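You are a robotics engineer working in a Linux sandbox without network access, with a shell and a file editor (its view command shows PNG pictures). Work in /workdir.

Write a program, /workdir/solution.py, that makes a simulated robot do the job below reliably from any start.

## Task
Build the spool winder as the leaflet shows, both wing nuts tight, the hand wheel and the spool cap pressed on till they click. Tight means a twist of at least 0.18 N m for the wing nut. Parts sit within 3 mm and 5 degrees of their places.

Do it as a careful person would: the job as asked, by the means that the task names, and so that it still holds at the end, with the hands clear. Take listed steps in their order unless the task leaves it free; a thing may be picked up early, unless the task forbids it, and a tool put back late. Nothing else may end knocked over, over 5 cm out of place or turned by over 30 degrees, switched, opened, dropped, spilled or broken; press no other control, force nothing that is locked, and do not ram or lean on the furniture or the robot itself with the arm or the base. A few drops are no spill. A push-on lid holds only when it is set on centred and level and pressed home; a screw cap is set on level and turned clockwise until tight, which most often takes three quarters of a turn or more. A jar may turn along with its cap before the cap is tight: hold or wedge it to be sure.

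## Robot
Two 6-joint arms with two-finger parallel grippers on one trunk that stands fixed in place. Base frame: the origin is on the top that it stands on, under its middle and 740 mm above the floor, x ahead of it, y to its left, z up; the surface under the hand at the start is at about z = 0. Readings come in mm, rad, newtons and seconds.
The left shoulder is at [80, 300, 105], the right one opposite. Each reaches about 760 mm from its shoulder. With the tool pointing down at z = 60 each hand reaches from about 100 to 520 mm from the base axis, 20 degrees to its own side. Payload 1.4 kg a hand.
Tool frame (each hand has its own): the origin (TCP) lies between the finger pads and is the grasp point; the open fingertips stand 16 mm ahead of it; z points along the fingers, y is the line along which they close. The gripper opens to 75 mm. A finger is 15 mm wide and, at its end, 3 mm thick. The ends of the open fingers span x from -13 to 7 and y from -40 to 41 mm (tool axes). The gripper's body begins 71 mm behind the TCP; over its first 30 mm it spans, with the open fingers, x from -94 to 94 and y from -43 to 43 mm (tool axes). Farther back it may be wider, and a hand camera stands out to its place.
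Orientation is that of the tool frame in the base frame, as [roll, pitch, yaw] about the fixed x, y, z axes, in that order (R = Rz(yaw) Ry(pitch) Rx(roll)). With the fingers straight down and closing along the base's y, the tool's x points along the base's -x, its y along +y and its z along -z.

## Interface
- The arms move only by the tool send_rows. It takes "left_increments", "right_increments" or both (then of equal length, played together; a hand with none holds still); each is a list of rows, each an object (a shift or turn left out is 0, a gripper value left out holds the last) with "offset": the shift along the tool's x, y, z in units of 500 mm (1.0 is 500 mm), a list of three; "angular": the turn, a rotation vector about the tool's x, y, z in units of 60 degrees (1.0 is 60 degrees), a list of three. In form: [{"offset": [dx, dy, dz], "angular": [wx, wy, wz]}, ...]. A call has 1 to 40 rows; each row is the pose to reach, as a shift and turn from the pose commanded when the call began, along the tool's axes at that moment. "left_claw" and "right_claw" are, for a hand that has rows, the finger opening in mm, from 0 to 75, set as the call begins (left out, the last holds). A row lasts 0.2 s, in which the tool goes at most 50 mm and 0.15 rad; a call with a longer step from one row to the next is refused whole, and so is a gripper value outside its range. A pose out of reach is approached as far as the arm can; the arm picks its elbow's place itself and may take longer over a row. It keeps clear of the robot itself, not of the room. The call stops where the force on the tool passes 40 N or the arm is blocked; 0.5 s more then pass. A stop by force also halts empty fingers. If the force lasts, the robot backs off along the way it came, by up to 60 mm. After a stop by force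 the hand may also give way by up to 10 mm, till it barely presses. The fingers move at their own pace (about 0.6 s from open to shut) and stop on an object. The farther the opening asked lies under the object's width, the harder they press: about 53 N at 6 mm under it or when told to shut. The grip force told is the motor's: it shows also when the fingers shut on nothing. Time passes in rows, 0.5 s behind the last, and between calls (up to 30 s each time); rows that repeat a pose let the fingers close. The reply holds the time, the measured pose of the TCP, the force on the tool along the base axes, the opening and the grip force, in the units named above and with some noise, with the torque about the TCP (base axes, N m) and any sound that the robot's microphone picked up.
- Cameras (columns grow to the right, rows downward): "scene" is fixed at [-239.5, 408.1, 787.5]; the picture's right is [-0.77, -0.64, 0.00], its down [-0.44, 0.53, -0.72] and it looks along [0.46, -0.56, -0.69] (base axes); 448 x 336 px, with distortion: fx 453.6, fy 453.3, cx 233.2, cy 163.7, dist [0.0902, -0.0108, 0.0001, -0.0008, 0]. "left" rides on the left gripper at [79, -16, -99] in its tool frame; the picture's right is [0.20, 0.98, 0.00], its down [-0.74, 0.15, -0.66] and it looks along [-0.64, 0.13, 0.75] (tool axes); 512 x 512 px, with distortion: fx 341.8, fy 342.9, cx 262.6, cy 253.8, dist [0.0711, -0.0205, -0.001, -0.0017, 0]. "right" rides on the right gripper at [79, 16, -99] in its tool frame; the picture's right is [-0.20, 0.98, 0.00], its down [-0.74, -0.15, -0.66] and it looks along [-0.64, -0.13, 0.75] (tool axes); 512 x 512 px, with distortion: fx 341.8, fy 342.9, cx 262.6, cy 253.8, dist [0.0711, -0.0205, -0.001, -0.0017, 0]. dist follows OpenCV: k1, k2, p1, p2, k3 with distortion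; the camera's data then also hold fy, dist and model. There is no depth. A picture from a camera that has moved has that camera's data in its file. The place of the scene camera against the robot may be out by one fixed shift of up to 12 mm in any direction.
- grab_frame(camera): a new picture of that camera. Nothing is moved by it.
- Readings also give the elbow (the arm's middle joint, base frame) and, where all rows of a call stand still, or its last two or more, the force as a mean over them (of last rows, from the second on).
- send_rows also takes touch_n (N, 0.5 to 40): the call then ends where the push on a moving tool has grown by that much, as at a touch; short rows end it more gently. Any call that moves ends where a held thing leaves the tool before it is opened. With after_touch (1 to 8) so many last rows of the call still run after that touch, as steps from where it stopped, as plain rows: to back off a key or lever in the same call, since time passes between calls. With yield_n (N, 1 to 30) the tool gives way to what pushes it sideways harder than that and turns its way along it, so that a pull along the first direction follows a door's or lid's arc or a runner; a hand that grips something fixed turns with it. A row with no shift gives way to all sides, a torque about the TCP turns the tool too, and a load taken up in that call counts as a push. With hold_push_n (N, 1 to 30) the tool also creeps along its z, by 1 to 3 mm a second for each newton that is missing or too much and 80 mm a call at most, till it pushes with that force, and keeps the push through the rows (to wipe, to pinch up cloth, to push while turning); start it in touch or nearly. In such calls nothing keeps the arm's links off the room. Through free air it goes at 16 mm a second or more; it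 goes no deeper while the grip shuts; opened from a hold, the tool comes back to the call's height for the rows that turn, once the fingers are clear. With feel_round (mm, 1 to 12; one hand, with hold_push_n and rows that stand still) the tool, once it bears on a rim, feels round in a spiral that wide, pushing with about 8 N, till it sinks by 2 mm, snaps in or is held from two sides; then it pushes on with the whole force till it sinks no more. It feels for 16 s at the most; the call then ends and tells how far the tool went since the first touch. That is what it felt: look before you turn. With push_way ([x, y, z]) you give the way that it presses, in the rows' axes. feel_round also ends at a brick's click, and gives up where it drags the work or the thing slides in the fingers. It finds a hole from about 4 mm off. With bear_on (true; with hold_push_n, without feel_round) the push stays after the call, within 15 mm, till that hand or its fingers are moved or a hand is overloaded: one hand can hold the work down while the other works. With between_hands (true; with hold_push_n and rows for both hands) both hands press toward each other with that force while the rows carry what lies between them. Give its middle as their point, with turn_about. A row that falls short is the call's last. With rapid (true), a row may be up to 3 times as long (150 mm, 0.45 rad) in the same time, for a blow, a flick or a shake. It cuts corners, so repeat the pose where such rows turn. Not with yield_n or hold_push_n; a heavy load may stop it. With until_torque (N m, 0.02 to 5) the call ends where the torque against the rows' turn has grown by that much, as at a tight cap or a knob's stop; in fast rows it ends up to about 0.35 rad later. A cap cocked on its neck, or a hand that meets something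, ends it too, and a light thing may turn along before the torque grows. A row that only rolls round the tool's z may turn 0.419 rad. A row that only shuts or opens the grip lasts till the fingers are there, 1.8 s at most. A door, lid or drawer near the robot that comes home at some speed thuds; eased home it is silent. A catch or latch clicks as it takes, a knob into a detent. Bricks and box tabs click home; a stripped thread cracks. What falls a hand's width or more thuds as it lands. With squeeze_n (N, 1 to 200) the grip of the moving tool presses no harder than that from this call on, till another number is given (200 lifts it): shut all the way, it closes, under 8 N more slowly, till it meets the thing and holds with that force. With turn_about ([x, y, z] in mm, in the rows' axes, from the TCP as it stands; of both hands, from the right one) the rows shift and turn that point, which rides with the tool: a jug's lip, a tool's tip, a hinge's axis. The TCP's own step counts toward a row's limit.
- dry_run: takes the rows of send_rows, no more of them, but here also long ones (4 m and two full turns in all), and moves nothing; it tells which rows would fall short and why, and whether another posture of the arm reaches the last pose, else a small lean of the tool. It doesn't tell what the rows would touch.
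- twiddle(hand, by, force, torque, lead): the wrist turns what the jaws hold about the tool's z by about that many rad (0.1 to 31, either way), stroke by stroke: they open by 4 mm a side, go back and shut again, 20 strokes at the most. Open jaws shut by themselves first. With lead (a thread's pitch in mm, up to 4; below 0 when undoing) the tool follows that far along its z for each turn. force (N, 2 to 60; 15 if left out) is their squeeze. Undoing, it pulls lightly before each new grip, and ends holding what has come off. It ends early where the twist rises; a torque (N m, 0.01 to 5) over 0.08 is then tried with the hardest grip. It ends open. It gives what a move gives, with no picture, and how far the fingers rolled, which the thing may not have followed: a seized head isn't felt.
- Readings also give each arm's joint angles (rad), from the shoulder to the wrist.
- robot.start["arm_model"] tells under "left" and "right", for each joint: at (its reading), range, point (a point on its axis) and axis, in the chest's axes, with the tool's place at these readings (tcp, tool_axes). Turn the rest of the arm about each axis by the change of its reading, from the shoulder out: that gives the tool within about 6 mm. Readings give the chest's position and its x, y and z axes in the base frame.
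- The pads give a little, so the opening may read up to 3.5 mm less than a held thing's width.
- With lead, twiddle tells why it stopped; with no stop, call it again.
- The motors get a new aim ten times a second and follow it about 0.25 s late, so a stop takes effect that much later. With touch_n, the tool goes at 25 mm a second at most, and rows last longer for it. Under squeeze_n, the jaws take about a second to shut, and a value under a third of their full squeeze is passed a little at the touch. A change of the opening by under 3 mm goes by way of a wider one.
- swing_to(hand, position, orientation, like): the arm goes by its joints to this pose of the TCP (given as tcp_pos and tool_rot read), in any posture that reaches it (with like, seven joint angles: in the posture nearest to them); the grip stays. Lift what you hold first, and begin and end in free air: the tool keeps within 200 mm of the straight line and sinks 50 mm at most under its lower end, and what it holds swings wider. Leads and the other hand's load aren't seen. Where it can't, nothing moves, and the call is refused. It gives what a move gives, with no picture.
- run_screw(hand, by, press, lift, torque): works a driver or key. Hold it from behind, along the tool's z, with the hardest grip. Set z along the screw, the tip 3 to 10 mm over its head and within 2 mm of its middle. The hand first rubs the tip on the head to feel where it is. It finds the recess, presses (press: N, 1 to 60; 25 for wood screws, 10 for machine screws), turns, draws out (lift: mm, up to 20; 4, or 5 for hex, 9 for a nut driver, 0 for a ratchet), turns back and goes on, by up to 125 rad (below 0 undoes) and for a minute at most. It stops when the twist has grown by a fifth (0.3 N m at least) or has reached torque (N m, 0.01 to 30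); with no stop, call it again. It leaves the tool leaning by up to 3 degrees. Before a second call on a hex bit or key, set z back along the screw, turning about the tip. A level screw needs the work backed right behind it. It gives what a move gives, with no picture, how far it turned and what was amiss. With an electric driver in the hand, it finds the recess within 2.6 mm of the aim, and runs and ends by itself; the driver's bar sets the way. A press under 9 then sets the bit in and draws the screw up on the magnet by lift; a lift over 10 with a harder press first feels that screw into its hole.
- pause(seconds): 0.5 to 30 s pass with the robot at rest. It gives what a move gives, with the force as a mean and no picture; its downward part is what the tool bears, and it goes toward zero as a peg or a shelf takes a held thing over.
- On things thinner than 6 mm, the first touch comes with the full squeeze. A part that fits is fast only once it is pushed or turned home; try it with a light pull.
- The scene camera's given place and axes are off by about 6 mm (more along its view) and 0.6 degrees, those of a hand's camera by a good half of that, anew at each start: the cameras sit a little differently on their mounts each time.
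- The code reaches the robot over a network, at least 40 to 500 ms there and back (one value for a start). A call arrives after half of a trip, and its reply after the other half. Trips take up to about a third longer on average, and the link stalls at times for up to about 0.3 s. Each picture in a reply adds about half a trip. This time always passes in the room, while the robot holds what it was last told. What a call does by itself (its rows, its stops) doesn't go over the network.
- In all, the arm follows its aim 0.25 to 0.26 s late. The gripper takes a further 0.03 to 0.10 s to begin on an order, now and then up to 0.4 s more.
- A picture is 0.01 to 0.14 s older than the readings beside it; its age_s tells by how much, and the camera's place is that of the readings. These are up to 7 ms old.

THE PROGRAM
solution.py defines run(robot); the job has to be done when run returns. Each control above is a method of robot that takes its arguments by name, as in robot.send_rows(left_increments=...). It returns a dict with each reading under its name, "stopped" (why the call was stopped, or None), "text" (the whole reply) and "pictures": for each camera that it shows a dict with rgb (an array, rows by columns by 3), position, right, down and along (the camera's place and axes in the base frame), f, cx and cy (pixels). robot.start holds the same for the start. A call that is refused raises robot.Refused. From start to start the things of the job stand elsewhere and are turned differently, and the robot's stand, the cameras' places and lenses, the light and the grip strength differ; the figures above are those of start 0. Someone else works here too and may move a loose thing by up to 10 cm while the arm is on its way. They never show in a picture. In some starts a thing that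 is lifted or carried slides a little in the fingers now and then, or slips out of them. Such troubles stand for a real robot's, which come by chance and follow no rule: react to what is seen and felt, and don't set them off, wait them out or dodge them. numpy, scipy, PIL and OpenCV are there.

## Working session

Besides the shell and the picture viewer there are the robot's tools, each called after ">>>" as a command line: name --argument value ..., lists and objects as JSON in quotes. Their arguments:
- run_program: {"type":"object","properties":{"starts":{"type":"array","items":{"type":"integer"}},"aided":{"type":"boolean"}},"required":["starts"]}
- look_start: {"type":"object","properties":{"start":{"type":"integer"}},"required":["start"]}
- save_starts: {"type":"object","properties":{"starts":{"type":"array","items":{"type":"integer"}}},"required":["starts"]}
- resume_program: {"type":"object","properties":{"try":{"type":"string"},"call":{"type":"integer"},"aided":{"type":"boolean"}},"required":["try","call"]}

Start 0 reads:
t: 0.0
left_tcp_pos: [397.1, 295.7, 118.3]
left_tool_rot: [-3.135, -0.014, -3.14]
left_force: [-0.2, -0.2, -0.2]
left_torque: [-0.01, -0.02, -0.03]
left_gripper_width: 75.1
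left_gripper_force: 0.0
left_joint angles: [0.009, 0.442, 0.0, 1.314, 1.4, 1.562, 0.01]
left_elbow: [192.9, 299.1, 344.1]
right_tcp_pos: [396.7, -295.4, 119.2]
right_tool_rot: [3.135, -0.033, -3.142]
right_force: [-0.1, 0.6, 0.2]
right_torque: [0.01, -0.01, -0.04]
right_gripper_width: 75.1
right_gripper_force: 0.1
right_joint angles: [0.009, 0.459, 0.0, 1.288, 1.428, 1.562, 0.009]
right_elbow: [197.0, -298.9, 341.9]
chest position: [-0.0, -0.2, 105.0]
chest axes: [[1.0, 0.0, 0.0], [0.0, 1.0, 0.0], [0.0, 0.0, 1.0]]
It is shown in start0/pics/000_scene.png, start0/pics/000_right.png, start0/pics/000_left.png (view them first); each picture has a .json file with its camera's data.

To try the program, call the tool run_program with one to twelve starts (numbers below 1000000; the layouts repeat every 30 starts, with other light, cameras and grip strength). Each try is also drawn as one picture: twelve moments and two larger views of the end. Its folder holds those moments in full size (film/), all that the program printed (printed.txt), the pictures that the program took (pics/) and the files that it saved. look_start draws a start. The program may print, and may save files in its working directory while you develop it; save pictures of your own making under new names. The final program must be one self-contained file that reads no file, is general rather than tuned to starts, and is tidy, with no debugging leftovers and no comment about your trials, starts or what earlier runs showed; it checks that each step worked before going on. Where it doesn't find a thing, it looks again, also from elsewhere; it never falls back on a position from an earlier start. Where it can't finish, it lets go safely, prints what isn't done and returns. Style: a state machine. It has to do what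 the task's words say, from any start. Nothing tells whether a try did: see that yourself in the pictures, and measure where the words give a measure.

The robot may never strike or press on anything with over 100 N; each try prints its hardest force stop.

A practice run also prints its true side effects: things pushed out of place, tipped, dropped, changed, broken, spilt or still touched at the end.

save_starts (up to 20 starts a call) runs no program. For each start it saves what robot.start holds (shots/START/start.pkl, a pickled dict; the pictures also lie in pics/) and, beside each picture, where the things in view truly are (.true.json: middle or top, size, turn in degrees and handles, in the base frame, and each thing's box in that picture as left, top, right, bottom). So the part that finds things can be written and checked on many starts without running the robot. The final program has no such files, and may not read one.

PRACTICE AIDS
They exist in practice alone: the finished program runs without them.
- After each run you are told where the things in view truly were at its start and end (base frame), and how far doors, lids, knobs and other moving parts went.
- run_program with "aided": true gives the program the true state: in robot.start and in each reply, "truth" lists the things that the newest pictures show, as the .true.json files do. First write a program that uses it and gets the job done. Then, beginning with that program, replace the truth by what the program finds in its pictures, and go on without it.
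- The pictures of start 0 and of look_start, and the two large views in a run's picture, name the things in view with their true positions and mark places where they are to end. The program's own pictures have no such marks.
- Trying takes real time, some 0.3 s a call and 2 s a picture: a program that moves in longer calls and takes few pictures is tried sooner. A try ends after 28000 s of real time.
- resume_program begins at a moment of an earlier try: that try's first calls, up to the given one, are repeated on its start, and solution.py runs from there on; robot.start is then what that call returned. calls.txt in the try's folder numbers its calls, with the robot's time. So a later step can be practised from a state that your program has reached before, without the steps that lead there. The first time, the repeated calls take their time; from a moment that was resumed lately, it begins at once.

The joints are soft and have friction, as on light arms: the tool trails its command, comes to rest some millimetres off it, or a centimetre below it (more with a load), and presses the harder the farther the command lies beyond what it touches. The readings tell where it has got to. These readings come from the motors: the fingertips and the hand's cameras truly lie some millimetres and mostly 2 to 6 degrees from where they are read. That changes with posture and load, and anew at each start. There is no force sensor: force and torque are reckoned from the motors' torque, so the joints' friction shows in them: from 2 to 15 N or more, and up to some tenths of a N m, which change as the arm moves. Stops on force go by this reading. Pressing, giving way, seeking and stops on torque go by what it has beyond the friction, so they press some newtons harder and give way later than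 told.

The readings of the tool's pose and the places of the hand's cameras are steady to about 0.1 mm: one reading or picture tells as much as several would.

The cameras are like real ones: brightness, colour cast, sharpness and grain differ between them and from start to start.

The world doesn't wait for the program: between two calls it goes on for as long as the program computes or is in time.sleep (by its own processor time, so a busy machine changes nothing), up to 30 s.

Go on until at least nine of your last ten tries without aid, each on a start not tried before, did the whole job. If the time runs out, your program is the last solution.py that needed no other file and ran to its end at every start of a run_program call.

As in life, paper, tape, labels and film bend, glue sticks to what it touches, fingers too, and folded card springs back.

```bash
cd /workdir && ls -laR . | head -50 && cat start0/pics/*.json; nproc; free -g; python3 -V
```

```text
.:
total 16
drwxr-xr-x  4 agent agent 4096 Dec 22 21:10 .
drwxr-xr-x 22 root  root  4096 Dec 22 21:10 ..
drwxr-xr-x  2 agent agent 4096 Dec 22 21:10 pics
drwxr-xr-x  3 agent agent 4096 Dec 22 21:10 start0

./pics:
total 8
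drwxr-xr-x 2 agent agent 4096 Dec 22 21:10 .
drwxr-xr-x 4 agent agent 4096 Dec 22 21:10 ..

./start0:
total 12
drwxr-xr-x 3 agent agent 4096 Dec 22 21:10 .
drwxr-xr-x 4 agent agent 4096 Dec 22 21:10 ..
drwxr-xr-x 2 agent agent 4096 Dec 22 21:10 pics

./start0/pics:
total 968
drwxr-xr-x 2 agent agent   4096 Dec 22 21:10 .
drwxr-xr-x 3 agent agent   4096 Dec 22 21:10 ..
-rw-r--r-- 1 agent agent    275 Jan  1  1970 000_left.json
-rw-r--r-- 1 agent agent 366555 Jan  1  1970 000_left.png
-rw-r--r-- 1 agent agent    275 Jan  1  1970 000_right.json
-rw-r--r-- 1 agent agent 322434 Jan  1  1970 000_right.png
-rw-r--r-- 1 agent agent    272 Jan  1  1970 000_scene.json
-rw-r--r-- 1 agent agent 277495 Jan  1  1970 000_scene.png
{"position": [319.5, 279.0, 219.3], "right": [-0.2054, 0.9787, -0.0056], "down": [0.7469, 0.1604, 0.6453], "along": [0.6324, 0.1283, -0.7639], "f": 341.8, "cx": 262.6, "cy": 253.8, "fy": 342.9, "dist": [0.0711, -0.0205, -0.001, -0.0017, 0], "model": "radial", "age_s": 0.022}{"position": [320.2, -278.6, 220.5], "right": [0.2029, 0.9792, 0.0003], "down": [0.7595, -0.1576, 0.6312], "along": [0.618, -0.1279, -0.7757], "f": 341.8, "cx": 262.6, "cy": 253.8, "fy": 342.9, "dist": [0.0711, -0.0205, -0.001, -0.0017, 0], "model": "radial", "age_s": 0.046}{"position": [-239.5, 408.1, 787.5], "right": [-0.7684, -0.64, 0.0], "down": [-0.4418, 0.5304, -0.7235], "along": [0.463, -0.556, -0.6903], "f": 453.6, "cx": 233.2, "cy": 163.7, "fy": 453.3, "dist": [0.0902, -0.0108, 0.0001, -0.0008, 0], "model": "radial", "age_s": 0.057}2
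               total        used        free      shared  buff/cache   available
Mem:               3           0           3           0           0           3
Swap:              0           0           0
Python 3.13.15
```

View /workdir/start0/pics/000_scene.png

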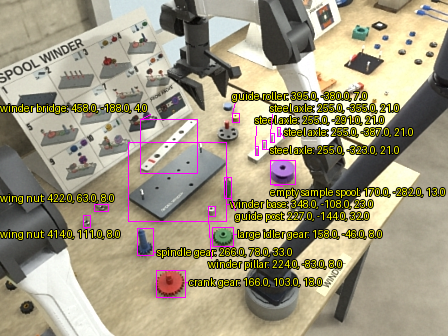

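View /workdir/start0/pics/000_right.png

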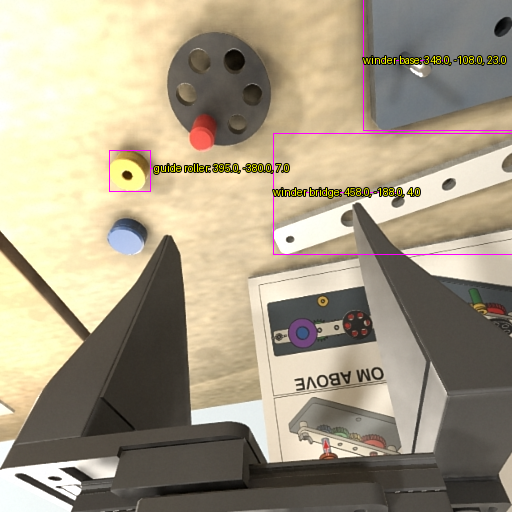

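View /workdir/start0/pics/000_left.png

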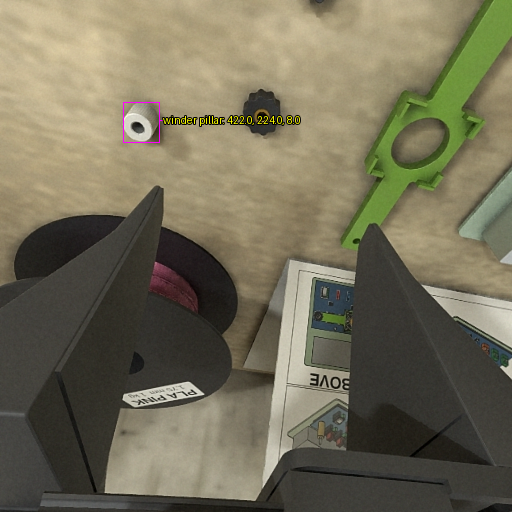

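>>> save_starts --starts '[0,1,2,3,4,5,6,7,8,9,10,11,12,13,14,15,16,17,18,19]'

```text
shots/0: start.pkl, pics/000_scene.true.json, pics/000_right.true.json, pics/000_left.true.json
shots/1: start.pkl, pics/000_scene.true.json, pics/000_right.true.json, pics/000_left.true.json
shots/2: start.pkl, pics/000_scene.true.json, pics/000_right.true.json, pics/000_left.true.json
shots/3: start.pkl, pics/000_scene.true.json, pics/000_right.true.json, pics/000_left.true.json
shots/4: start.pkl, pics/000_scene.true.json, pics/000_right.true.json, pics/000_left.true.json
shots/5: start.pkl, pics/000_scene.true.json, pics/000_right.true.json, pics/000_left.true.json
shots/6: start.pkl, pics/000_scene.true.json, pics/000_right.true.json, pics/000_left.true.json
shots/7: start.pkl, pics/000_scene.true.json, pics/000_right.true.json, pics/000_left.true.json
shots/8: start.pkl, pics/000_scene.true.json, pics/000_right.true.json, pics/000_left.true.json
shots/9: start.pkl, pics/000_scene.true.json, pics/000_right.true.json, pics/000_left.true.json
shots/10: start.pkl, pics/000_scene.true.json, pics/000_right.true.json, pics/000_left.true.json
shots/11: start.pkl, pics/000_scene.true.json, pics/000_right.true.json, pics/000_left.true.json
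shots/12: start.pkl, pics/000_scene.true.json, pics/000_right.true.json, pics/000_left.true.json
shots/13: start.pkl, pics/000_scene.true.json, pics/000_right.true.json, pics/000_left.true.json
shots/14: start.pkl, pics/000_scene.true.json, pics/000_right.true.json, pics/000_left.true.json
shots/15: start.pkl, pics/000_scene.true.json, pics/000_right.true.json, pics/000_left.true.json
shots/16: start.pkl, pics/000_scene.true.json, pics/000_right.true.json, pics/000_left.true.json
shots/17: start.pkl, pics/000_scene.true.json, pics/000_right.true.json, pics/000_left.true.json
shots/18: start.pkl, pics/000_scene.true.json, pics/000_right.true.json, pics/000_left.true.json
shots/19: start.pkl, pics/000_scene.true.json, pics/000_right.true.json, pics/000_left.true.json
```

>>> look_start --start 0

```text
t: 0.0
left_tcp_pos: [397.1, 295.7, 118.3]
left_tool_rot: [-3.135, -0.014, -3.14]
left_force: [-0.2, -0.2, -0.2]
left_torque: [-0.01, -0.02, -0.03]
left_gripper_width: 75.1
left_gripper_force: 0.0
left_joint angles: [0.009, 0.442, 0.0, 1.314, 1.4, 1.562, 0.01]
left_elbow: [192.9, 299.1, 344.1]
right_tcp_pos: [396.7, -295.4, 119.2]
right_tool_rot: [3.135, -0.033, -3.142]
right_force: [-0.1, 0.6, 0.2]
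right_torque: [0.01, -0.01, -0.04]
right_gripper_width: 75.1
right_gripper_force: 0.1
right_joint angles: [0.009, 0.459, 0.0, 1.288, 1.428, 1.562, 0.009]
right_elbow: [197.0, -298.9, 341.9]
chest position: [-0.0, -0.2, 105.0]
chest axes: [[1.0, 0.0, 0.0], [0.0, 1.0, 0.0], [0.0, 0.0, 1.0]]
pictures: runs/002_start0/pics/000_scene.png, runs/002_start0/pics/000_right.png, runs/002_start0/pics/000_left.png
```

```bash
cd /workdir && ls -R shots/0 runs; cat shots/0/pics/000_scene.true.json; echo; cat shots/0/pics/000_right.true.json; python3 -c "
import pickle
d=pickle.load(open('shots/0/start.pkl','rb'))
for k,v in d.items():
    if k=='pictures':
        for c,p in v.items(): print(c,{a:(b if a!='rgb' else b.shape) for a,b in p.items()})
    else: print(k,':',v)
"; pip list 2>/dev/null; which gcc g++ cc
```

```text
runs:
002_start0

runs/002_start0:
pics

runs/002_start0/pics:
000_left.json
000_left.png
000_right.json
000_right.png
000_scene.json
000_scene.png

shots/0:
pics
start.pkl

shots/0/pics:
000_left.json
000_left.png
000_left.true.json
000_right.json
000_right.png
000_right.true.json
000_scene.json
000_scene.png
000_scene.true.json
{"time_s": 0.0, "things": [{"name": "winder base", "centre": [348.0, -108.0, 23.0], "size": [230.0, 108.0, 45.0], "yaw": -88.0, "tilt": 0, "foot_top_z": [0.0, 45.0], "box": [128, 142, 226, 221]}, {"name": "steel axle", "centre": [255.0, -291.0, 21.0], "size": [8.0, 8.0, 34.0], "yaw": -90.0, "tilt": 0, "foot_top_z": [4.0, 38.0], "box": [255, 146, 258, 155]}, {"name": "steel axle", "centre": [255.0, -323.0, 21.0], "size": [8.0, 8.0, 34.0], "yaw": -90.0, "tilt": 0, "foot_top_z": [4.0, 38.0], "box": [262, 140, 266, 149]}, {"name": "steel axle", "centre": [255.0, -355.0, 21.0], "size": [8.0, 8.0, 34.0], "yaw": -90.0, "tilt": 0, "foot_top_z":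 [4.0, 38.0], "box": [270, 133, 274, 142]}, {"name": "steel axle", "centre": [255.0, -387.0, 21.0], "size": [8.0, 8.0, 34.0], "yaw": -90.0, "tilt": 0, "foot_top_z": [4.0, 38.0], "box": [277, 127, 280, 136]}, {"name": "crank gear", "centre": [166.0, 103.0, 18.0], "size": [55.0, 55.0, 36.0], "yaw": 139.0, "tilt": 0, "foot_top_z": [0.0, 36.0], "box": [156, 270, 185, 297]}, {"name": "large idler gear", "centre": [158.0, -46.0, 8.0], "size": [43.0, 43.0, 15.0], "yaw": -79.0, "tilt": 0, "foot_top_z": [0.0, 15.0], "box": [212, 227, 233, 246]}, {"name": "spindle gear", "centre": [266.0, 78.0, 33.0], "size": [31.0, 31.0, 67.0], "yaw": 154.0, "tilt": 0, "foot_top_z": [0.0, 67.0], "box": [137, 228, 153, 255]}, {"name": "winder pillar", "centre": [224.0, -83.0, 8.0], "size": [16.0, 16.0, 16.0], "yaw": 45.0, "tilt": 0, "foot_top_z": [0.0, 16.0], "box": [208, 206, 215, 216]}, {"name": "winder pillar", "centre": [422.0, 224.0, 8.0], "size": [16.0, 16.0, 16.0], "yaw": -81.0, "tilt": 0, "foot_top_z": [0.0, 16.0]}, {"name": "winder bridge", "centre": [458.0, -188.0, 4.0], "size": [222.0, 26.0, 8.0], "yaw": -80.0, "tilt": 0, "foot_top_z": [0.0, 8.0], "box": [140, 119, 197, 173]}, {"name": "empty sample spool", "centre": [170.0, -282.0, 13.0], "size": [58.0, 58.0, 26.0], "yaw": 92.0, "tilt": 0, "foot_top_z": [0.0, 26.0], "box": [270, 160, 295, 184]}, {"name": "guide post", "centre": [227.0, -144.0, 32.0], "size": [16.0, 16.0, 64.0], "yaw": 21.0, "tilt": 0, "foot_top_z": [0.0, 64.0], "box": [224, 177, 231, 198]}, {"name": "guide roller", "centre": [395.0, -380.0, 7.0], "size": [22.0, 22.0, 14.0], "yaw": 172.0, "tilt": 0, "foot_top_z": [0.0, 14.0], "box": [232, 113, 239, 122]}, {"name": "wing nut", "centre": [422.0, 63.0, 8.0], "size": [31.0, 14.0, 16.0], "yaw": -149.0, "tilt": 0, "foot_top_z":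 [0.0, 16.0], "box": [94, 204, 108, 211]}, {"name": "wing nut", "centre": [414.0, 111.0, 8.0], "size": [31.0, 14.0, 16.0], "yaw": -40.0, "tilt": 0, "foot_top_z": [0.0, 16.0], "box": [83, 215, 90, 227]}]}
{"time_s": 0.0, "things": [{"name": "winder base", "centre": [348.0, -108.0, 23.0], "size": [230.0, 108.0, 45.0], "yaw": -88.0, "tilt": 0, "foot_top_z": [0.0, 45.0], "box": [363, -15, 529, 130]}, {"name": "steel axle", "centre": [255.0, -291.0, 21.0], "size": [8.0, 8.0, 34.0], "yaw": -90.0, "tilt": 0, "foot_top_z": [4.0, 38.0]}, {"name": "steel axle", "centre": [255.0, -323.0, 21.0], "size": [8.0, 8.0, 34.0], "yaw": -90.0, "tilt": 0, "foot_top_z": [4.0, 38.0]}, {"name": "steel axle", "centre": [255.0, -355.0, 21.0], "size": [8.0, 8.0, 34.0], "yaw": -90.0, "tilt": 0, "foot_top_z": [4.0, 38.0]}, {"name": "steel axle", "centre": [255.0, -387.0, 21.0], "size": [8.0, 8.0, 34.0], "yaw": -90.0, "tilt": 0, "foot_top_z": [4.0, 38.0]}, {"name": "crank gear", "centre": [166.0, 103.0, 18.0], "size": [55.0, 55.0, 36.0], "yaw": 139.0, "tilt": 0, "foot_top_z": [0.0, 36.0]}, {"name": "large idler gear", "centre": [158.0, -46.0, 8.0], "size": [43.0, 43.0, 15.0], "yaw": -79.0, "tilt": 0, "foot_top_z": [0.0, 15.0]}, {"name": "spindle gear", "centre": [266.0, 78.0, 33.0], "size": [31.0, 31.0, 67.0], "yaw": 154.0, "tilt": 0, "foot_top_z": [0.0, 67.0]}, {"name": "winder pillar", "centre": [224.0, -83.0, 8.0], "size": [16.0, 16.0, 16.0], "yaw": 45.0, "tilt": 0, "foot_top_z": [0.0, 16.0]}, {"name": "winder pillar", "centre": [422.0, 224.0, 8.0], "size": [16.0, 16.0, 16.0], "yaw": -81.0, "tilt": 0, "foot_top_z": [0.0, 16.0]}, {"name": "winder bridge", "centre": [458.0, -188.0, 4.0], "size": [222.0, 26.0, 8.0], "yaw": -80.0, "tilt": 0, "foot_top_z": [0.0, 8.0], "box": [273, 133, 525, 254]}, {"name":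 "empty sample spool", "centre": [170.0, -282.0, 13.0], "size": [58.0, 58.0, 26.0], "yaw": 92.0, "tilt": 0, "foot_top_z": [0.0, 26.0]}, {"name": "guide post", "centre": [227.0, -144.0, 32.0], "size": [16.0, 16.0, 64.0], "yaw": 21.0, "tilt": 0, "foot_top_z": [0.0, 64.0]}, {"name": "guide roller", "centre": [395.0, -380.0, 7.0], "size": [22.0, 22.0, 14.0], "yaw": 172.0, "tilt": 0, "foot_top_z": [0.0, 14.0], "box": [109, 150, 150, 191]}, {"name": "wing nut", "centre": [422.0, 63.0, 8.0], "size": [31.0, 14.0, 16.0], "yaw": -149.0, "tilt": 0, "foot_top_z": [0.0, 16.0]}, {"name": "wing nut", "centre": [414.0, 111.0, 8.0], "size": [31.0, 14.0, 16.0], "yaw": -40.0, "tilt": 0, "foot_top_z": [0.0, 16.0]}]}stopped : None
text : t: 0.0
left_tcp_pos: [397.1, 295.7, 118.3]
left_tool_rot: [-3.135, -0.014, -3.14]
left_force: [-0.2, -0.2, -0.2]
left_torque: [-0.01, -0.02, -0.03]
left_gripper_width: 75.1
left_gripper_force: 0.0
left_joint angles: [0.009, 0.442, 0.0, 1.314, 1.4, 1.562, 0.01]
left_elbow: [192.9, 299.1, 344.1]
right_tcp_pos: [396.7, -295.4, 119.2]
right_tool_rot: [3.135, -0.033, -3.142]
right_force: [-0.1, 0.6, 0.2]
right_torque: [0.01, -0.01, -0.04]
right_gripper_width: 75.1
right_gripper_force: 0.1
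right_joint angles: [0.009, 0.459, 0.0, 1.288, 1.428, 1.562, 0.009]
right_elbow: [197.0, -298.9, 341.9]
chest position: [-0.0, -0.2, 105.0]
chest axes: [[1.0, 0.0, 0.0], [0.0, 1.0, 0.0], [0.0, 0.0, 1.0]]
t : 0.0
left_tcp_pos : [397.1, 295.7, 118.3]
left_tool_rot : [-3.135, -0.014, -3.14]
left_force : [-0.2, -0.2, -0.2]
left_torque : [-0.01, -0.02, -0.03]
left_gripper_width : 75.1
left_gripper_force : 0.0
left_joint angles : [0.009, 0.442, 0.0, 1.314, 1.4, 1.562, 0.01]
left_elbow : [192.9, 299.1, 344.1]
right_tcp_pos : [396.7, -295.4, 119.2]
right_tool_rot : [3.135, -0.033, -3.142]
right_force : [-0.1, 0.6, 0.2]
right_torque : [0.01, -0.01, -0.04]
right_gripper_width : 75.1
right_gripper_force : 0.1
right_joint angles : [0.009, 0.459, 0.0, 1.288, 1.428, 1.562, 0.009]
right_elbow : [197.0, -298.9, 341.9]
chest position : [-0.0, -0.2, 105.0]
chest axes : [[1.0, 0.0, 0.0], [0.0, 1.0, 0.0], [0.0, 0.0, 1.0]]
scene {'position': array([-239.5,  408.1,  787.5]), 'right': array([-0.7684, -0.64  ,  0.    ]), 'down': array([-0.4418,  0.5304, -0.7235]), 'along': array([ 0.463 , -0.556 , -0.6903]), 'f': 453.6, 'cx': 233.2, 'cy': 163.7, 'fy': 453.3, 'dist': array([ 0.0902, -0.0108,  0.0001, -0.0008,  0.    ]), 'model': 'radial', 'age_s': 0.057, 'rgb': (336, 448, 3)}
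right {'position': array([ 320.2, -278.6,  220.5]), 'right': array([2.029e-01, 9.792e-01, 3.000e-04]), 'down': array([ 0.7595, -0.1576,  0.6312]), 'along': array([ 0.618 , -0.1279, -0.7757]), 'f': 341.8, 'cx': 262.6, 'cy': 253.8, 'fy': 342.9, 'dist': array([ 0.0711, -0.0205, -0.001 , -0.0017,  0.    ]), 'model': 'radial', 'age_s': 0.046, 'rgb': (512, 512, 3)}
left {'position': array([319.5, 279. , 219.3]), 'right': array([-0.2054,  0.9787, -0.0056]), 'down': array([0.7469, 0.1604, 0.6453]), 'along': array([ 0.6324,  0.1283, -0.7639]), 'f': 341.8, 'cx': 262.6, 'cy': 253.8, 'fy': 342.9, 'dist': array([ 0.0711, -0.0205, -0.001 , -0.0017,  0.    ]), 'model': 'radial', 'age_s': 0.022, 'rgb': (512, 512, 3)}
arm_model : {'left': {'at': [0.0082, 0.4407, 0.0, 1.31423, 1.40045, 1.56294, 0.0096], 'range': [[-2.58309, 3.01942], [-1.53589, 2.05949], [0.0, 0.0], [0.03491, 3.05433], [-1.53589, 1.53589], [0.03491, 3.10669], [-2.05949, 2.05949]], 'point': [[60.0, 300.0, -40.9], [80.0, 299.8, 0.0], [80.0, 299.8, 0.0], [192.6, 298.9, 238.8], [444.5, 296.8, 252.9], [482.9, 296.5, 178.4], [442.9, 296.6, 143.7]], 'axis': [[0.0, 0.0, -1.0], [0.0082, 1.0, 0.0], [0.0, 0.0, 0.0], [0.0082, 1.0, 0.0], [0.0082, 1.0, 0.0], [0.9999, -0.0082, -0.0138], [0.0139, 0.0077, 0.9999]], 'slides': [False, False, False, False, False, False, False], 'tcp': [397.1, 295.5, 13.3], 'tool_axes': [[-0.9999, -0.0015, 0.0139], [-0.0016, 1.0, -0.0077], [-0.0139, -0.0077, -0.9999]]}, 'right': {'at': [0.00855, 0.45815, 0.0, 1.28858, 1.42768, 1.56277, 0.00908], 'range': [[-2.58309, 3.01942], [-1.53589, 2.05949], [0.0, 0.0], [0.03491, 3.05433], [-1.53589, 1.53589], [0.03491, 3.10669], [-2.05949, 2.05949]], 'point': [[60.0, -300.0, -40.9], [80.0, -299.8, 0.0], [80.0, -299.8, 0.0], [196.8, -298.8, 236.8], [448.5, -296.7, 253.0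], [485.5, -296.4, 177.7], [444.9, -296.4, 143.8]], 'axis': [[0.0, 0.0, 1.0], [-0.0085, 1.0, 0.0], [0.0, 0.0, 0.0], [-0.0085, 1.0, 0.0], [-0.0085, 1.0, 0.0], [-0.9994, -0.0085, 0.0328], [-0.0329, 0.0078, -0.9994]], 'slides': [False, False, False, False, False, False, False], 'tcp': [396.6, -295.4, 14.3], 'tool_axes': [[-0.9995, 0.0006, 0.0329], [0.0009, 1.0, 0.0077], [-0.0329, 0.0078, -0.9994]]}}which: no gcc in (/usr/local/sbin:/usr/local/bin:/usr/sbin:/usr/bin:/sbin:/bin)
which: no g++ in (/usr/local/sbin:/usr/local/bin:/usr/sbin:/usr/bin:/sbin:/bin)
which: no cc in (/usr/local/sbin:/usr/local/bin:/usr/sbin:/usr/bin:/sbin:/bin)
```

>>> save_starts --starts '[20,21,22,23,24,25,26,27,28,29]'

```text
shots/20: start.pkl, pics/000_scene.true.json, pics/000_right.true.json, pics/000_left.true.json
shots/21: start.pkl, pics/000_scene.true.json, pics/000_right.true.json, pics/000_left.true.json
shots/22: start.pkl, pics/000_scene.true.json, pics/000_right.true.json, pics/000_left.true.json
shots/23: start.pkl, pics/000_scene.true.json, pics/000_right.true.json, pics/000_left.true.json
shots/24: start.pkl, pics/000_scene.true.json, pics/000_right.true.json, pics/000_left.true.json
shots/25: start.pkl, pics/000_scene.true.json, pics/000_right.true.json, pics/000_left.true.json
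shots/26: start.pkl, pics/000_scene.true.json, pics/000_right.true.json, pics/000_left.true.json
shots/27: start.pkl, pics/000_scene.true.json, pics/000_right.true.json, pics/000_left.true.json
shots/28: start.pkl, pics/000_scene.true.json, pics/000_right.true.json, pics/000_left.true.json
shots/29: start.pkl, pics/000_scene.true.json, pics/000_right.true.json, pics/000_left.true.json
```

```bash
cd /workdir && python3 -c "
import cv2,numpy,scipy,PIL; print(cv2.__version__,numpy.__version__,scipy.__version__,PIL.__version__)
import pkgutil; print([m.name for m in pkgutil.iter_modules() if 'site-packages' in str(m.module_finder)])
"; mkdir -p tmp; cat > tmp/mos.py <<'E'
import pickle,cv2,numpy as np
def load(s): return pickle.load(open(f'/workdir/shots/{s}/start.pkl','rb'))
im=load(0)['pictures']['scene']['rgb']
cv2.imwrite('tmp/s0.png',cv2.resize(im[...,::-1],None,fx=3,fy=3,interpolation=cv2.INTER_CUBIC))
for k in range(5):
    ims=[cv2.resize(load(s)['pictures']['scene']['rgb'][...,::-1],None,fx=1.5,fy=1.5,interpolation=cv2.INTER_CUBIC) for s in range(6*k,6*k+6)]
    print([i.shape for i in ims])
    cv2.imwrite(f'tmp/m{k}.png',np.vstack([np.hstack(ims[:3]),np.hstack(ims[3:])]))
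E
python3 tmp/mos.py; lscpu | head -30
```

```text
4.12.0 2.3.5 1.16.1 12.3.0
['OpenGL', 'PIL', 'absl', 'etils', 'fsspec', 'glfw', 'importlib_resources', 'mujoco', 'numpy', 'scipy', 'typing_extensions', 'zipp']
[(504, 672, 3), (504, 672, 3), (504, 672, 3), (504, 672, 3), (504, 672, 3), (504, 672, 3)]
[(504, 672, 3), (504, 672, 3), (504, 672, 3), (504, 672, 3), (504, 672, 3), (504, 672, 3)]
[(504, 672, 3), (504, 672, 3), (504, 672, 3), (504, 672, 3), (504, 672, 3), (504, 672, 3)]
[(504, 672, 3), (504, 672, 3), (504, 672, 3), (504, 672, 3), (504, 672, 3), (504, 672, 3)]
[(504, 672, 3), (504, 672, 3), (504, 672, 3), (504, 672, 3), (504, 672, 3), (504, 672, 3)]bash: lscpu: command not found
```

View /workdir/tmp/s0.png

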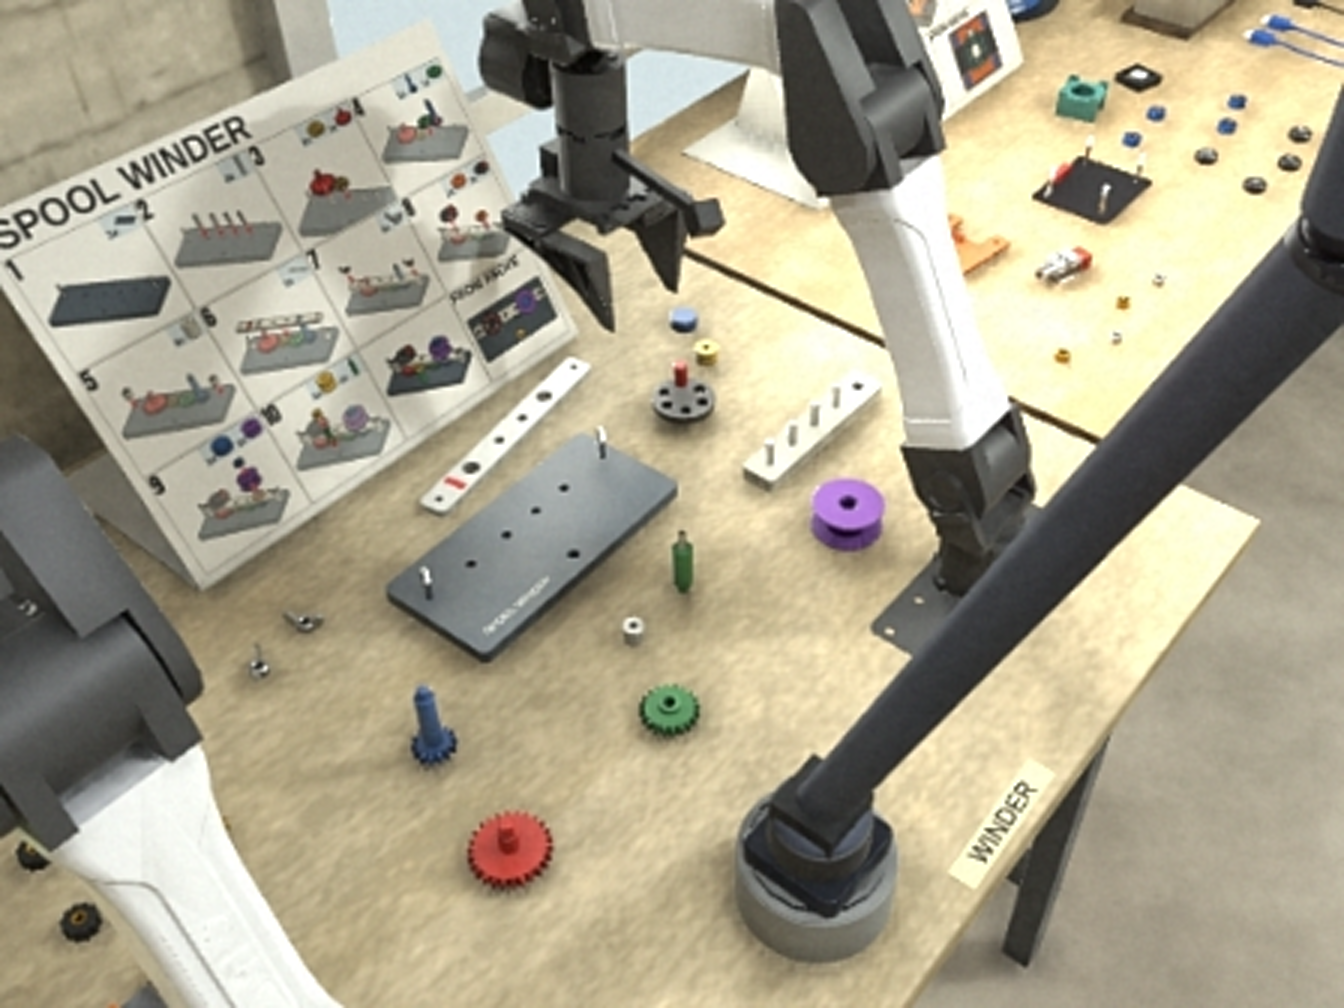

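View /workdir/tmp/m0.png

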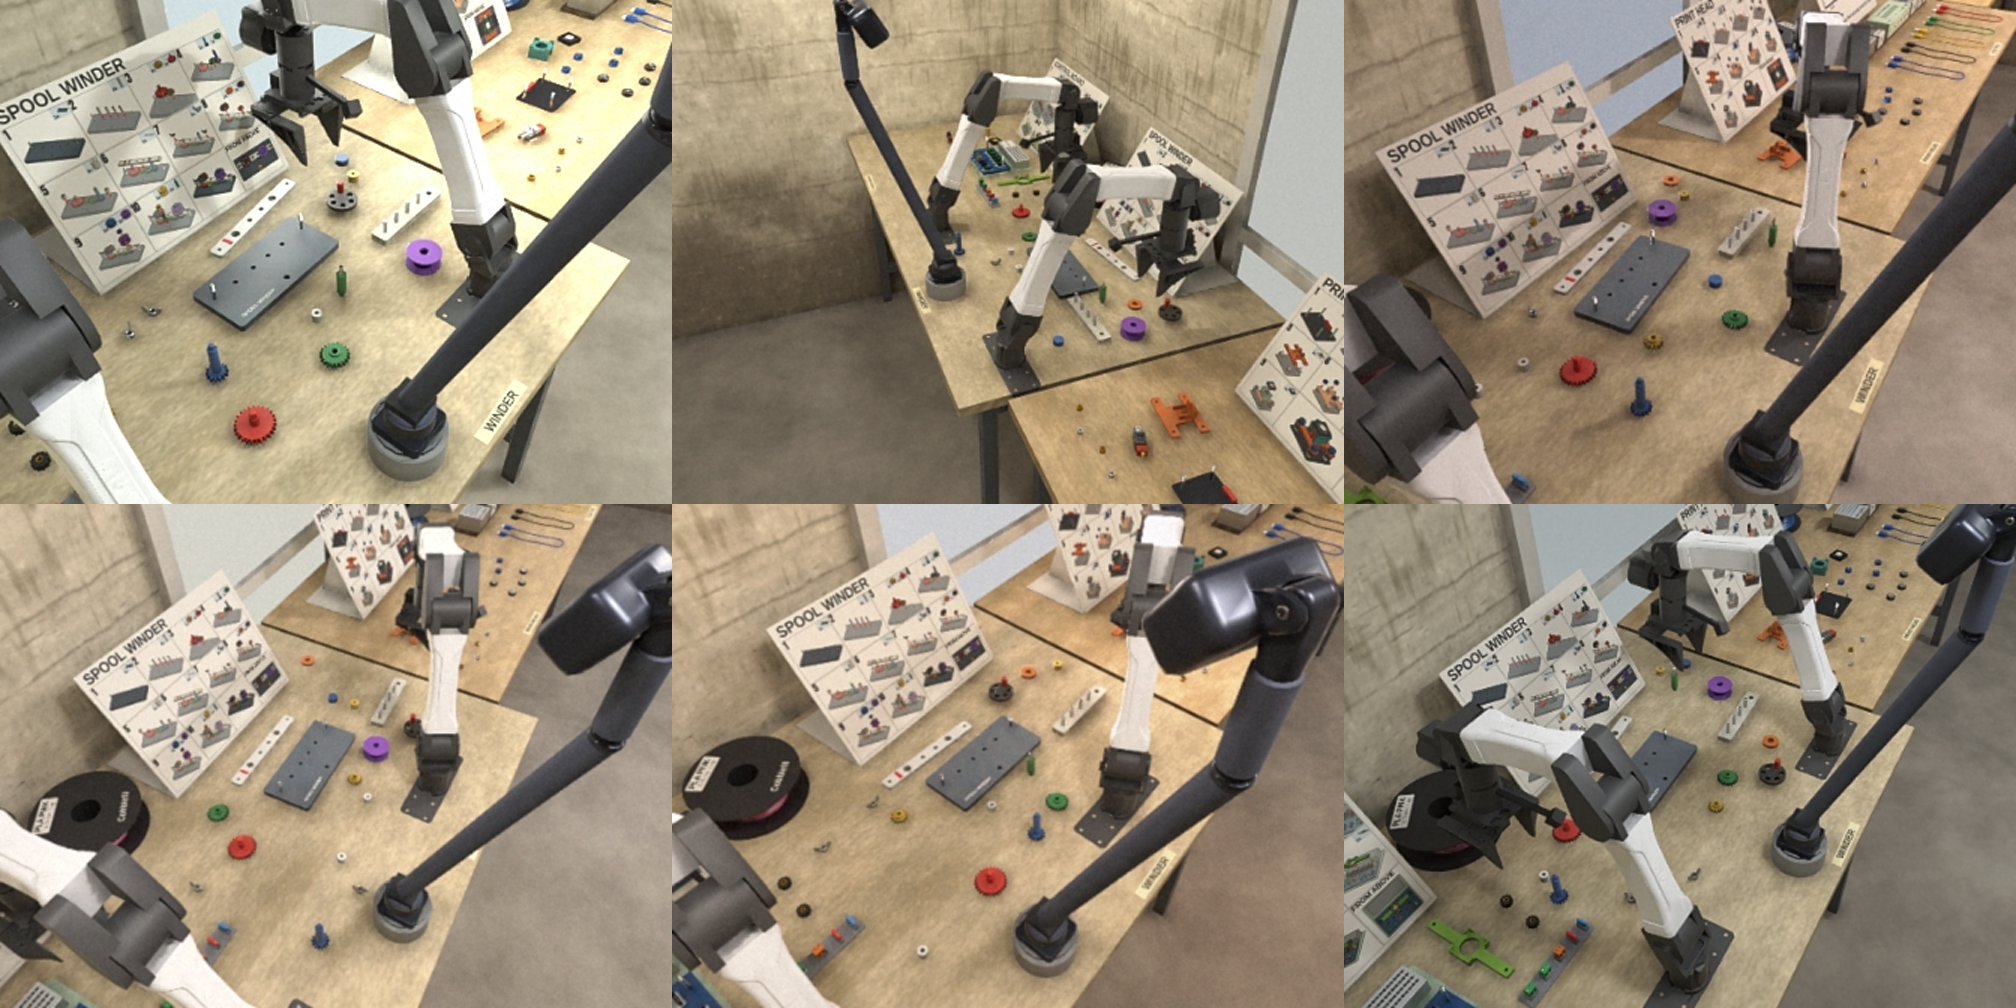

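```bash
cd /workdir && cat > tmp/lay.py <<'E'
import json,glob,numpy as np,collections
allp=collections.defaultdict(list)
for s in range(30):
    th={}
    for f in glob.glob(f'shots/{s}/pics/*.true.json'):
        for t in json.load(open(f))['things']:
            th[(t['name'],tuple(t.get('centre',t.get('top',[]))))]=t
    for (n,c),t in th.items(): allp[n].append((s,c,t['size'],t['yaw'],t['tilt'],[k for k in t if k not in('name','centre','size','yaw','tilt','foot_top_z','box')]))
for n,l in allp.items():
    c=np.array([x[1] for x in l]); y=[x[3] for x in l]
    print(n,len(l),c.min(0),c.max(0),set(tuple(x[2]) for x in l),'yaw',min(y),max(y),set(x[4] for x in l),set(sum((x[5] for x in l),[])))
for n in ('winder base','winder bridge'):
    for x in allp[n]: print(n,x[0],x[1],x[3])
import pickle
for s in range(30):
    d=pickle.load(open(f'shots/{s}/start.pkl','rb'))
    print(s,d['left_tcp_pos'],d['right_tcp_pos'],d['pictures']['scene']['position'],d['pictures']['scene']['f'],d['pictures']['left']['f'],d['pictures']['left']['dist'][:2],d['chest position'])
E
python3 tmp/lay.py
```

```text
winder base 30 [ 174. -338.   23.] [354.  35.  23.] {(230.0, 108.0, 45.0)} yaw -174.0 87.0 {0} set()
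steel axle 70 [ 142. -612.   21.] [ 392. -138.   21.] {(8.0, 8.0, 34.0)} yaw -117.0 -62.0 {0} set()
crank gear 29 [ 100. -260.   18.] [406. 288.  18.] {(55.0, 55.0, 36.0)} yaw -178.0 162.0 {0} set()
large idler gear 27 [ 144. -433.    8.] [417. 257.   8.] {(43.0, 43.0, 15.0)} yaw -171.0 139.0 {0} set()
spindle gear 28 [  78. -295.   33.] [422. 348.  33.] {(31.0, 31.0, 67.0)} yaw -167.0 172.0 {0} set()
winder pillar 49 [  87. -482.    8.] [463. 361.   8.] {(16.0, 16.0, 16.0)} yaw -179.0 179.0 {0} set()
winder bridge 29 [ 149. -515.    4.] [474.   0.   4.] {(222.0, 26.0, 8.0)} yaw -103.0 91.0 {0} set()
empty sample spool 29 [  91. -611.   13.] [571. -99.  13.] {(58.0, 58.0, 26.0)} yaw -157.0 178.0 {0} set()
guide post 28 [  93. -672.   32.] [517. -77.  32.] {(16.0, 16.0, 64.0)} yaw -177.0 174.0 {0} set()
guide roller 29 [ 133. -648.    7.] [ 547. -109.    7.] {(22.0, 22.0, 14.0)} yaw -177.0 176.0 {0} set()
wing nut 36 [  83. -200.    8.] [467. 312.   8.] {(31.0, 14.0, 16.0)} yaw -178.0 180.0 {0} set()
small idler gear 26 [ 137. -230.    8.] [478. 346.   8.] {(31.0, 31.0, 15.0)} yaw -179.0 172.0 {0} set()
spool collar 29 [  80. -644.    4.] [596. -22.   4.] {(36.0, 36.0, 8.0)} yaw -157.0 172.0 {0} set()
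hand wheel 14 [  97. -600.   21.] [497. -98.  21.] {(56.0, 56.0, 41.0)} yaw -178.0 163.0 {0} set()
spool cap 10 [ 122. -528.    7.] [ 623. -279.    7.] {(26.0, 26.0, 13.0)} yaw -156.0 98.0 {0} set()
fluted nut 11 [335. 290.   6.] [400. 400.   6.] {(21.0, 21.0, 11.0)} yaw -90.0 -90.0 {0} set()
control board 2 [363. 350.  31.] [363. 350.  31.] {(200.0, 180.0, 62.0)} yaw -90.0 -90.0 {0} set()
fan bracket 1 [395. 185.   7.] [395. 185.   7.] {(178.0, 46.0, 13.0)} yaw -2.0 -2.0 {0} set()
spool winder leaflet 1 [ 606. -320.  133.] [ 606. -320.  133.] {(420.0, 193.0, 265.0)} yaw -90.0 -90.0 {0} set()
control board leaflet 1 [606. 350. 133.] [606. 350. 133.] {(420.0, 193.0, 265.0)} yaw -90.0 -90.0 {0} set()
parts holder 1 [255. 135.   7.] [255. 135.   7.] {(160.0, 32.0, 13.0)} yaw -90.0 -90.0 {0} set()
winder base 0 (348.0, -108.0, 23.0) -88.0
winder base 1 (302.0, -26.0, 23.0) -90.0
winder base 2 (354.0, -228.0, 23.0) -85.0
winder base 3 (315.0, -222.0, 23.0) -88.0
winder base 4 (321.0, -219.0, 23.0) -90.0
winder base 5 (345.0, -34.0, 23.0) -88.0
winder base 6 (341.0, -338.0, 23.0) -84.0
winder base 7 (174.0, -122.0, 23.0) -170.0
winder base 8 (339.0, -31.0, 23.0) -89.0
winder base 9 (330.0, -138.0, 23.0) -92.0
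winder base 10 (345.0, -13.0, 23.0) 87.0
winder base 11 (341.0, -237.0, 23.0) -95.0
winder base 12 (334.0, -5.0, 23.0) -96.0
winder base 13 (237.0, -24.0, 23.0) -166.0
winder base 14 (327.0, -320.0, 23.0) -90.0
winder base 15 (344.0, 5.0, 23.0) -92.0
winder base 16 (333.0, -228.0, 23.0) -96.0
winder base 17 (321.0, -310.0, 23.0) -79.0
winder base 18 (261.0, 35.0, 23.0) 9.0
winder base 19 (186.0, -43.0, 23.0) -174.0
winder base 20 (327.0, -20.0, 23.0) -90.0
winder base 21 (303.0, -1.0, 23.0) -91.0
winder base 22 (339.0, -290.0, 23.0) -89.0
winder base 23 (318.0, -222.0, 23.0) -96.0
winder base 24 (332.0, -5.0, 23.0) -92.0
winder base 25 (271.0, -187.0, 23.0) -93.0
winder base 26 (211.0, -334.0, 23.0) -91.0
winder base 27 (317.0, -17.0, 23.0) -89.0
winder base 28 (328.0, -32.0, 23.0) -93.0
winder base 29 (343.0, -118.0, 23.0) -92.0
winder bridge 0 (458.0, -188.0, 4.0) -80.0
winder bridge 1 (449.0, -28.0, 4.0) -81.0
winder bridge 2 (459.0, -249.0, 4.0) -86.0
winder bridge 3 (431.0, -210.0, 4.0) -89.0
winder bridge 4 (423.0, -163.0, 4.0) -93.0
winder bridge 5 (470.0, -50.0, 4.0) -84.0
winder bridge 6 (474.0, -380.0, 4.0) -87.0
winder bridge 7 (360.0, -65.0, 4.0) 91.0
winder bridge 8 (457.0, -29.0, 4.0) -100.0
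winder bridge 9 (425.0, -52.0, 4.0) 86.0
winder bridge 10 (453.0, -20.0, 4.0) 81.0
winder bridge 11 (450.0, -271.0, 4.0) -90.0
winder bridge 12 (452.0, -1.0, 4.0) -94.0
winder bridge 13 (408.0, -59.0, 4.0) 91.0
winder bridge 14 (457.0, -322.0, 4.0) -98.0
winder bridge 16 (433.0, -217.0, 4.0) -90.0
winder bridge 17 (468.0, -371.0, 4.0) -85.0
winder bridge 18 (427.0, -54.0, 4.0) -89.0
winder bridge 19 (375.0, -147.0, 4.0) -86.0
winder bridge 20 (437.0, -30.0, 4.0) -81.0
winder bridge 21 (165.0, -9.0, 4.0) -73.0
winder bridge 22 (149.0, -515.0, 4.0) 70.0
winder bridge 23 (441.0, -239.0, 4.0) -103.0
winder bridge 24 (450.0, 0.0, 4.0) -100.0
winder bridge 25 (383.0, -205.0, 4.0) -92.0
winder bridge 26 (458.0, -351.0, 4.0) -97.0
winder bridge 27 (426.0, -9.0, 4.0) -88.0
winder bridge 28 (446.0, -3.0, 4.0) -97.0
winder bridge 29 (443.0, -120.0, 4.0) -90.0
0 [397.1, 295.7, 118.3] [396.7, -295.4, 119.2] [-239.5  408.1  787.5] 453.6 341.8 [ 0.0711 -0.0205] [-0.0, -0.2, 105.0]
1 [397.5, 295.0, 117.8] [394.5, -295.9, 124.8] [ -324.1 -1363.1  1002.1] 453.6 341.8 [ 0.0711 -0.0205] [0.1, -0.1, 105.1]
2 [396.1, 295.3, 113.1] [188.0, -630.0, 116.7] [-174.6  461.9  756.7] 430.5 341.8 [ 0.0711 -0.0205] [0.0, 0.0, 105.0]
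3 [398.0, 295.2, 116.1] [189.1, -628.7, 117.0] [-106.4  403.1  908.7] 355.2 341.8 [ 0.0711 -0.0205] [-0.1, 0.1, 104.9]
4 [396.2, 295.9, 112.5] [188.7, -629.3, 115.9] [-227.2  323.3  884.2] 387.6 341.8 [ 0.0711 -0.0205] [0.1, -0.1, 104.8]
5 [393.5, 295.5, 116.3] [395.1, -295.0, 120.5] [-213.2  767.3 1034.5] 453.6 341.8 [ 0.0711 -0.0205] [0.1, -0.1, 105.2]
6 [396.3, 295.4, 107.1] [398.2, -295.4, 123.4] [ -32.9 -279.8 1092.9] 363.6 341.8 [ 0.0711 -0.0205] [-0.1, -0.1, 105.1]
7 [397.5, 295.5, 112.7] [397.3, -294.9, 119.1] [-200.6  486.4  777.6] 452.4 341.8 [ 0.0711 -0.0205] [-0.2, 0.2, 104.7]
8 [396.7, 294.8, 113.1] [397.2, -295.7, 119.3] [ -53.8  701.6 1089.8] 453.6 341.8 [ 0.0711 -0.0205] [0.1, -0.1, 105.1]
9 [397.4, 294.4, 115.2] [397.4, -295.8, 119.4] [-286.9  770.9  982.3] 453.6 341.8 [ 0.0711 -0.0205] [0.1, 0.2, 105.0]
10 [396.8, 295.3, 113.2] [397.2, -295.6, 119.2] [-128.3  395.3  908.8] 401.5 341.8 [ 0.0711 -0.0205] [0.2, 0.0, 104.9]
11 [397.1, 294.9, 116.9] [188.0, -630.0, 120.4] [-148.9  508.9  649.6] 394.4 341.8 [ 0.0711 -0.0205] [-0.2, 0.3, 105.0]
12 [398.2, 295.1, 116.5] [398.7, -295.3, 120.4] [-126.1  440.3  879.9] 396.7 341.8 [ 0.0711 -0.0205] [-0.1, -0.0, 105.0]
13 [397.3, 295.7, 108.7] [399.0, -295.3, 118.9] [-97.4 481.8 884.1] 453.6 341.8 [ 0.0711 -0.0205] [0.0, 0.1, 104.8]
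14 [396.4, 295.4, 112.4] [396.5, -295.5, 119.4] [ -86.8 -904.4  678. ] 422.7 341.8 [ 0.0711 -0.0205] [0.0, -0.0, 105.1]
15 [397.4, 295.5, 113.1] [398.1, -295.0, 119.1] [-47.2 585.  738.9] 443.6 341.8 [ 0.0711 -0.0205] [-0.2, -0.1, 105.0]
16 [396.5, 295.6, 112.2] [188.7, -629.2, 116.3] [-221.   275.9  915.8] 427.3 341.8 [ 0.0711 -0.0205] [-0.0, 0.1, 105.0]
17 [395.1, 295.2, 118.1] [161.0, -542.5, 123.6] [-331.3  467.8  675.5] 378.3 341.8 [ 0.0711 -0.0205] [0.0, -0.2, 105.0]
18 [395.3, 295.0, 113.8] [395.4, -295.8, 120.6] [-354.4  714.3  999.4] 453.6 341.8 [ 0.0711 -0.0205] [-0.1, -0.1, 105.0]
19 [394.5, 295.9, 112.6] [398.2, -295.4, 118.8] [  46.1   31.7 1046.4] 394.8 341.8 [ 0.0711 -0.0205] [-0.0, -0.1, 105.1]
20 [396.4, 295.2, 112.6] [397.0, -295.3, 119.2] [-91.9 578.3 826.6] 344.9 341.8 [ 0.0711 -0.0205] [-0.0, -0.1, 105.2]
21 [398.3, 294.6, 116.9] [397.1, -294.6, 119.2] [ 28.9 -34.7 987. ] 429.3 341.8 [ 0.0711 -0.0205] [0.1, 0.1, 105.0]
22 [396.7, 294.7, 113.0] [188.7, -629.5, 116.5] [-82.8 407.2 907.8] 453.6 341.8 [ 0.0711 -0.0205] [-0.1, -0.0, 104.9]
23 [397.9, 295.4, 119.3] [188.3, -628.8, 116.7] [-69.3 365.2 884.3] 411.0 341.8 [ 0.0711 -0.0205] [0.1, 0.0, 105.0]
24 [396.6, 295.4, 112.5] [398.2, -295.2, 119.3] [-166.6  477.9  830.4] 445.4 341.8 [ 0.0711 -0.0205] [0.1, -0.1, 105.0]
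25 [395.9, 295.2, 113.3] [397.6, -295.1, 119.6] [-83.7 520.2 735.1] 416.3 341.8 [ 0.0711 -0.0205] [-0.0, 0.1, 104.9]
26 [399.1, 295.5, 119.7] [396.7, -295.9, 119.2] [ -827.2 -1315.4  1014. ] 453.6 341.8 [ 0.0711 -0.0205] [-0.0, 0.1, 105.0]
27 [398.5, 295.2, 112.6] [396.9, -295.6, 119.8] [-232.8  790.1 1076.5] 453.6 341.8 [ 0.0711 -0.0205] [-0.1, 0.1, 105.3]
28 [396.7, 295.1, 115.9] [396.9, -295.7, 121.7] [-145.3  557.6  784.6] 453.6 341.8 [ 0.0711 -0.0205] [-0.1, 0.0, 105.0]
29 [397.1, 295.2, 105.1] [398.0, -295.6, 118.8] [-143.5  500.4  671.1] 416.8 341.8 [ 0.0711 -0.0205] [-0.1, 0.1, 104.9]
```

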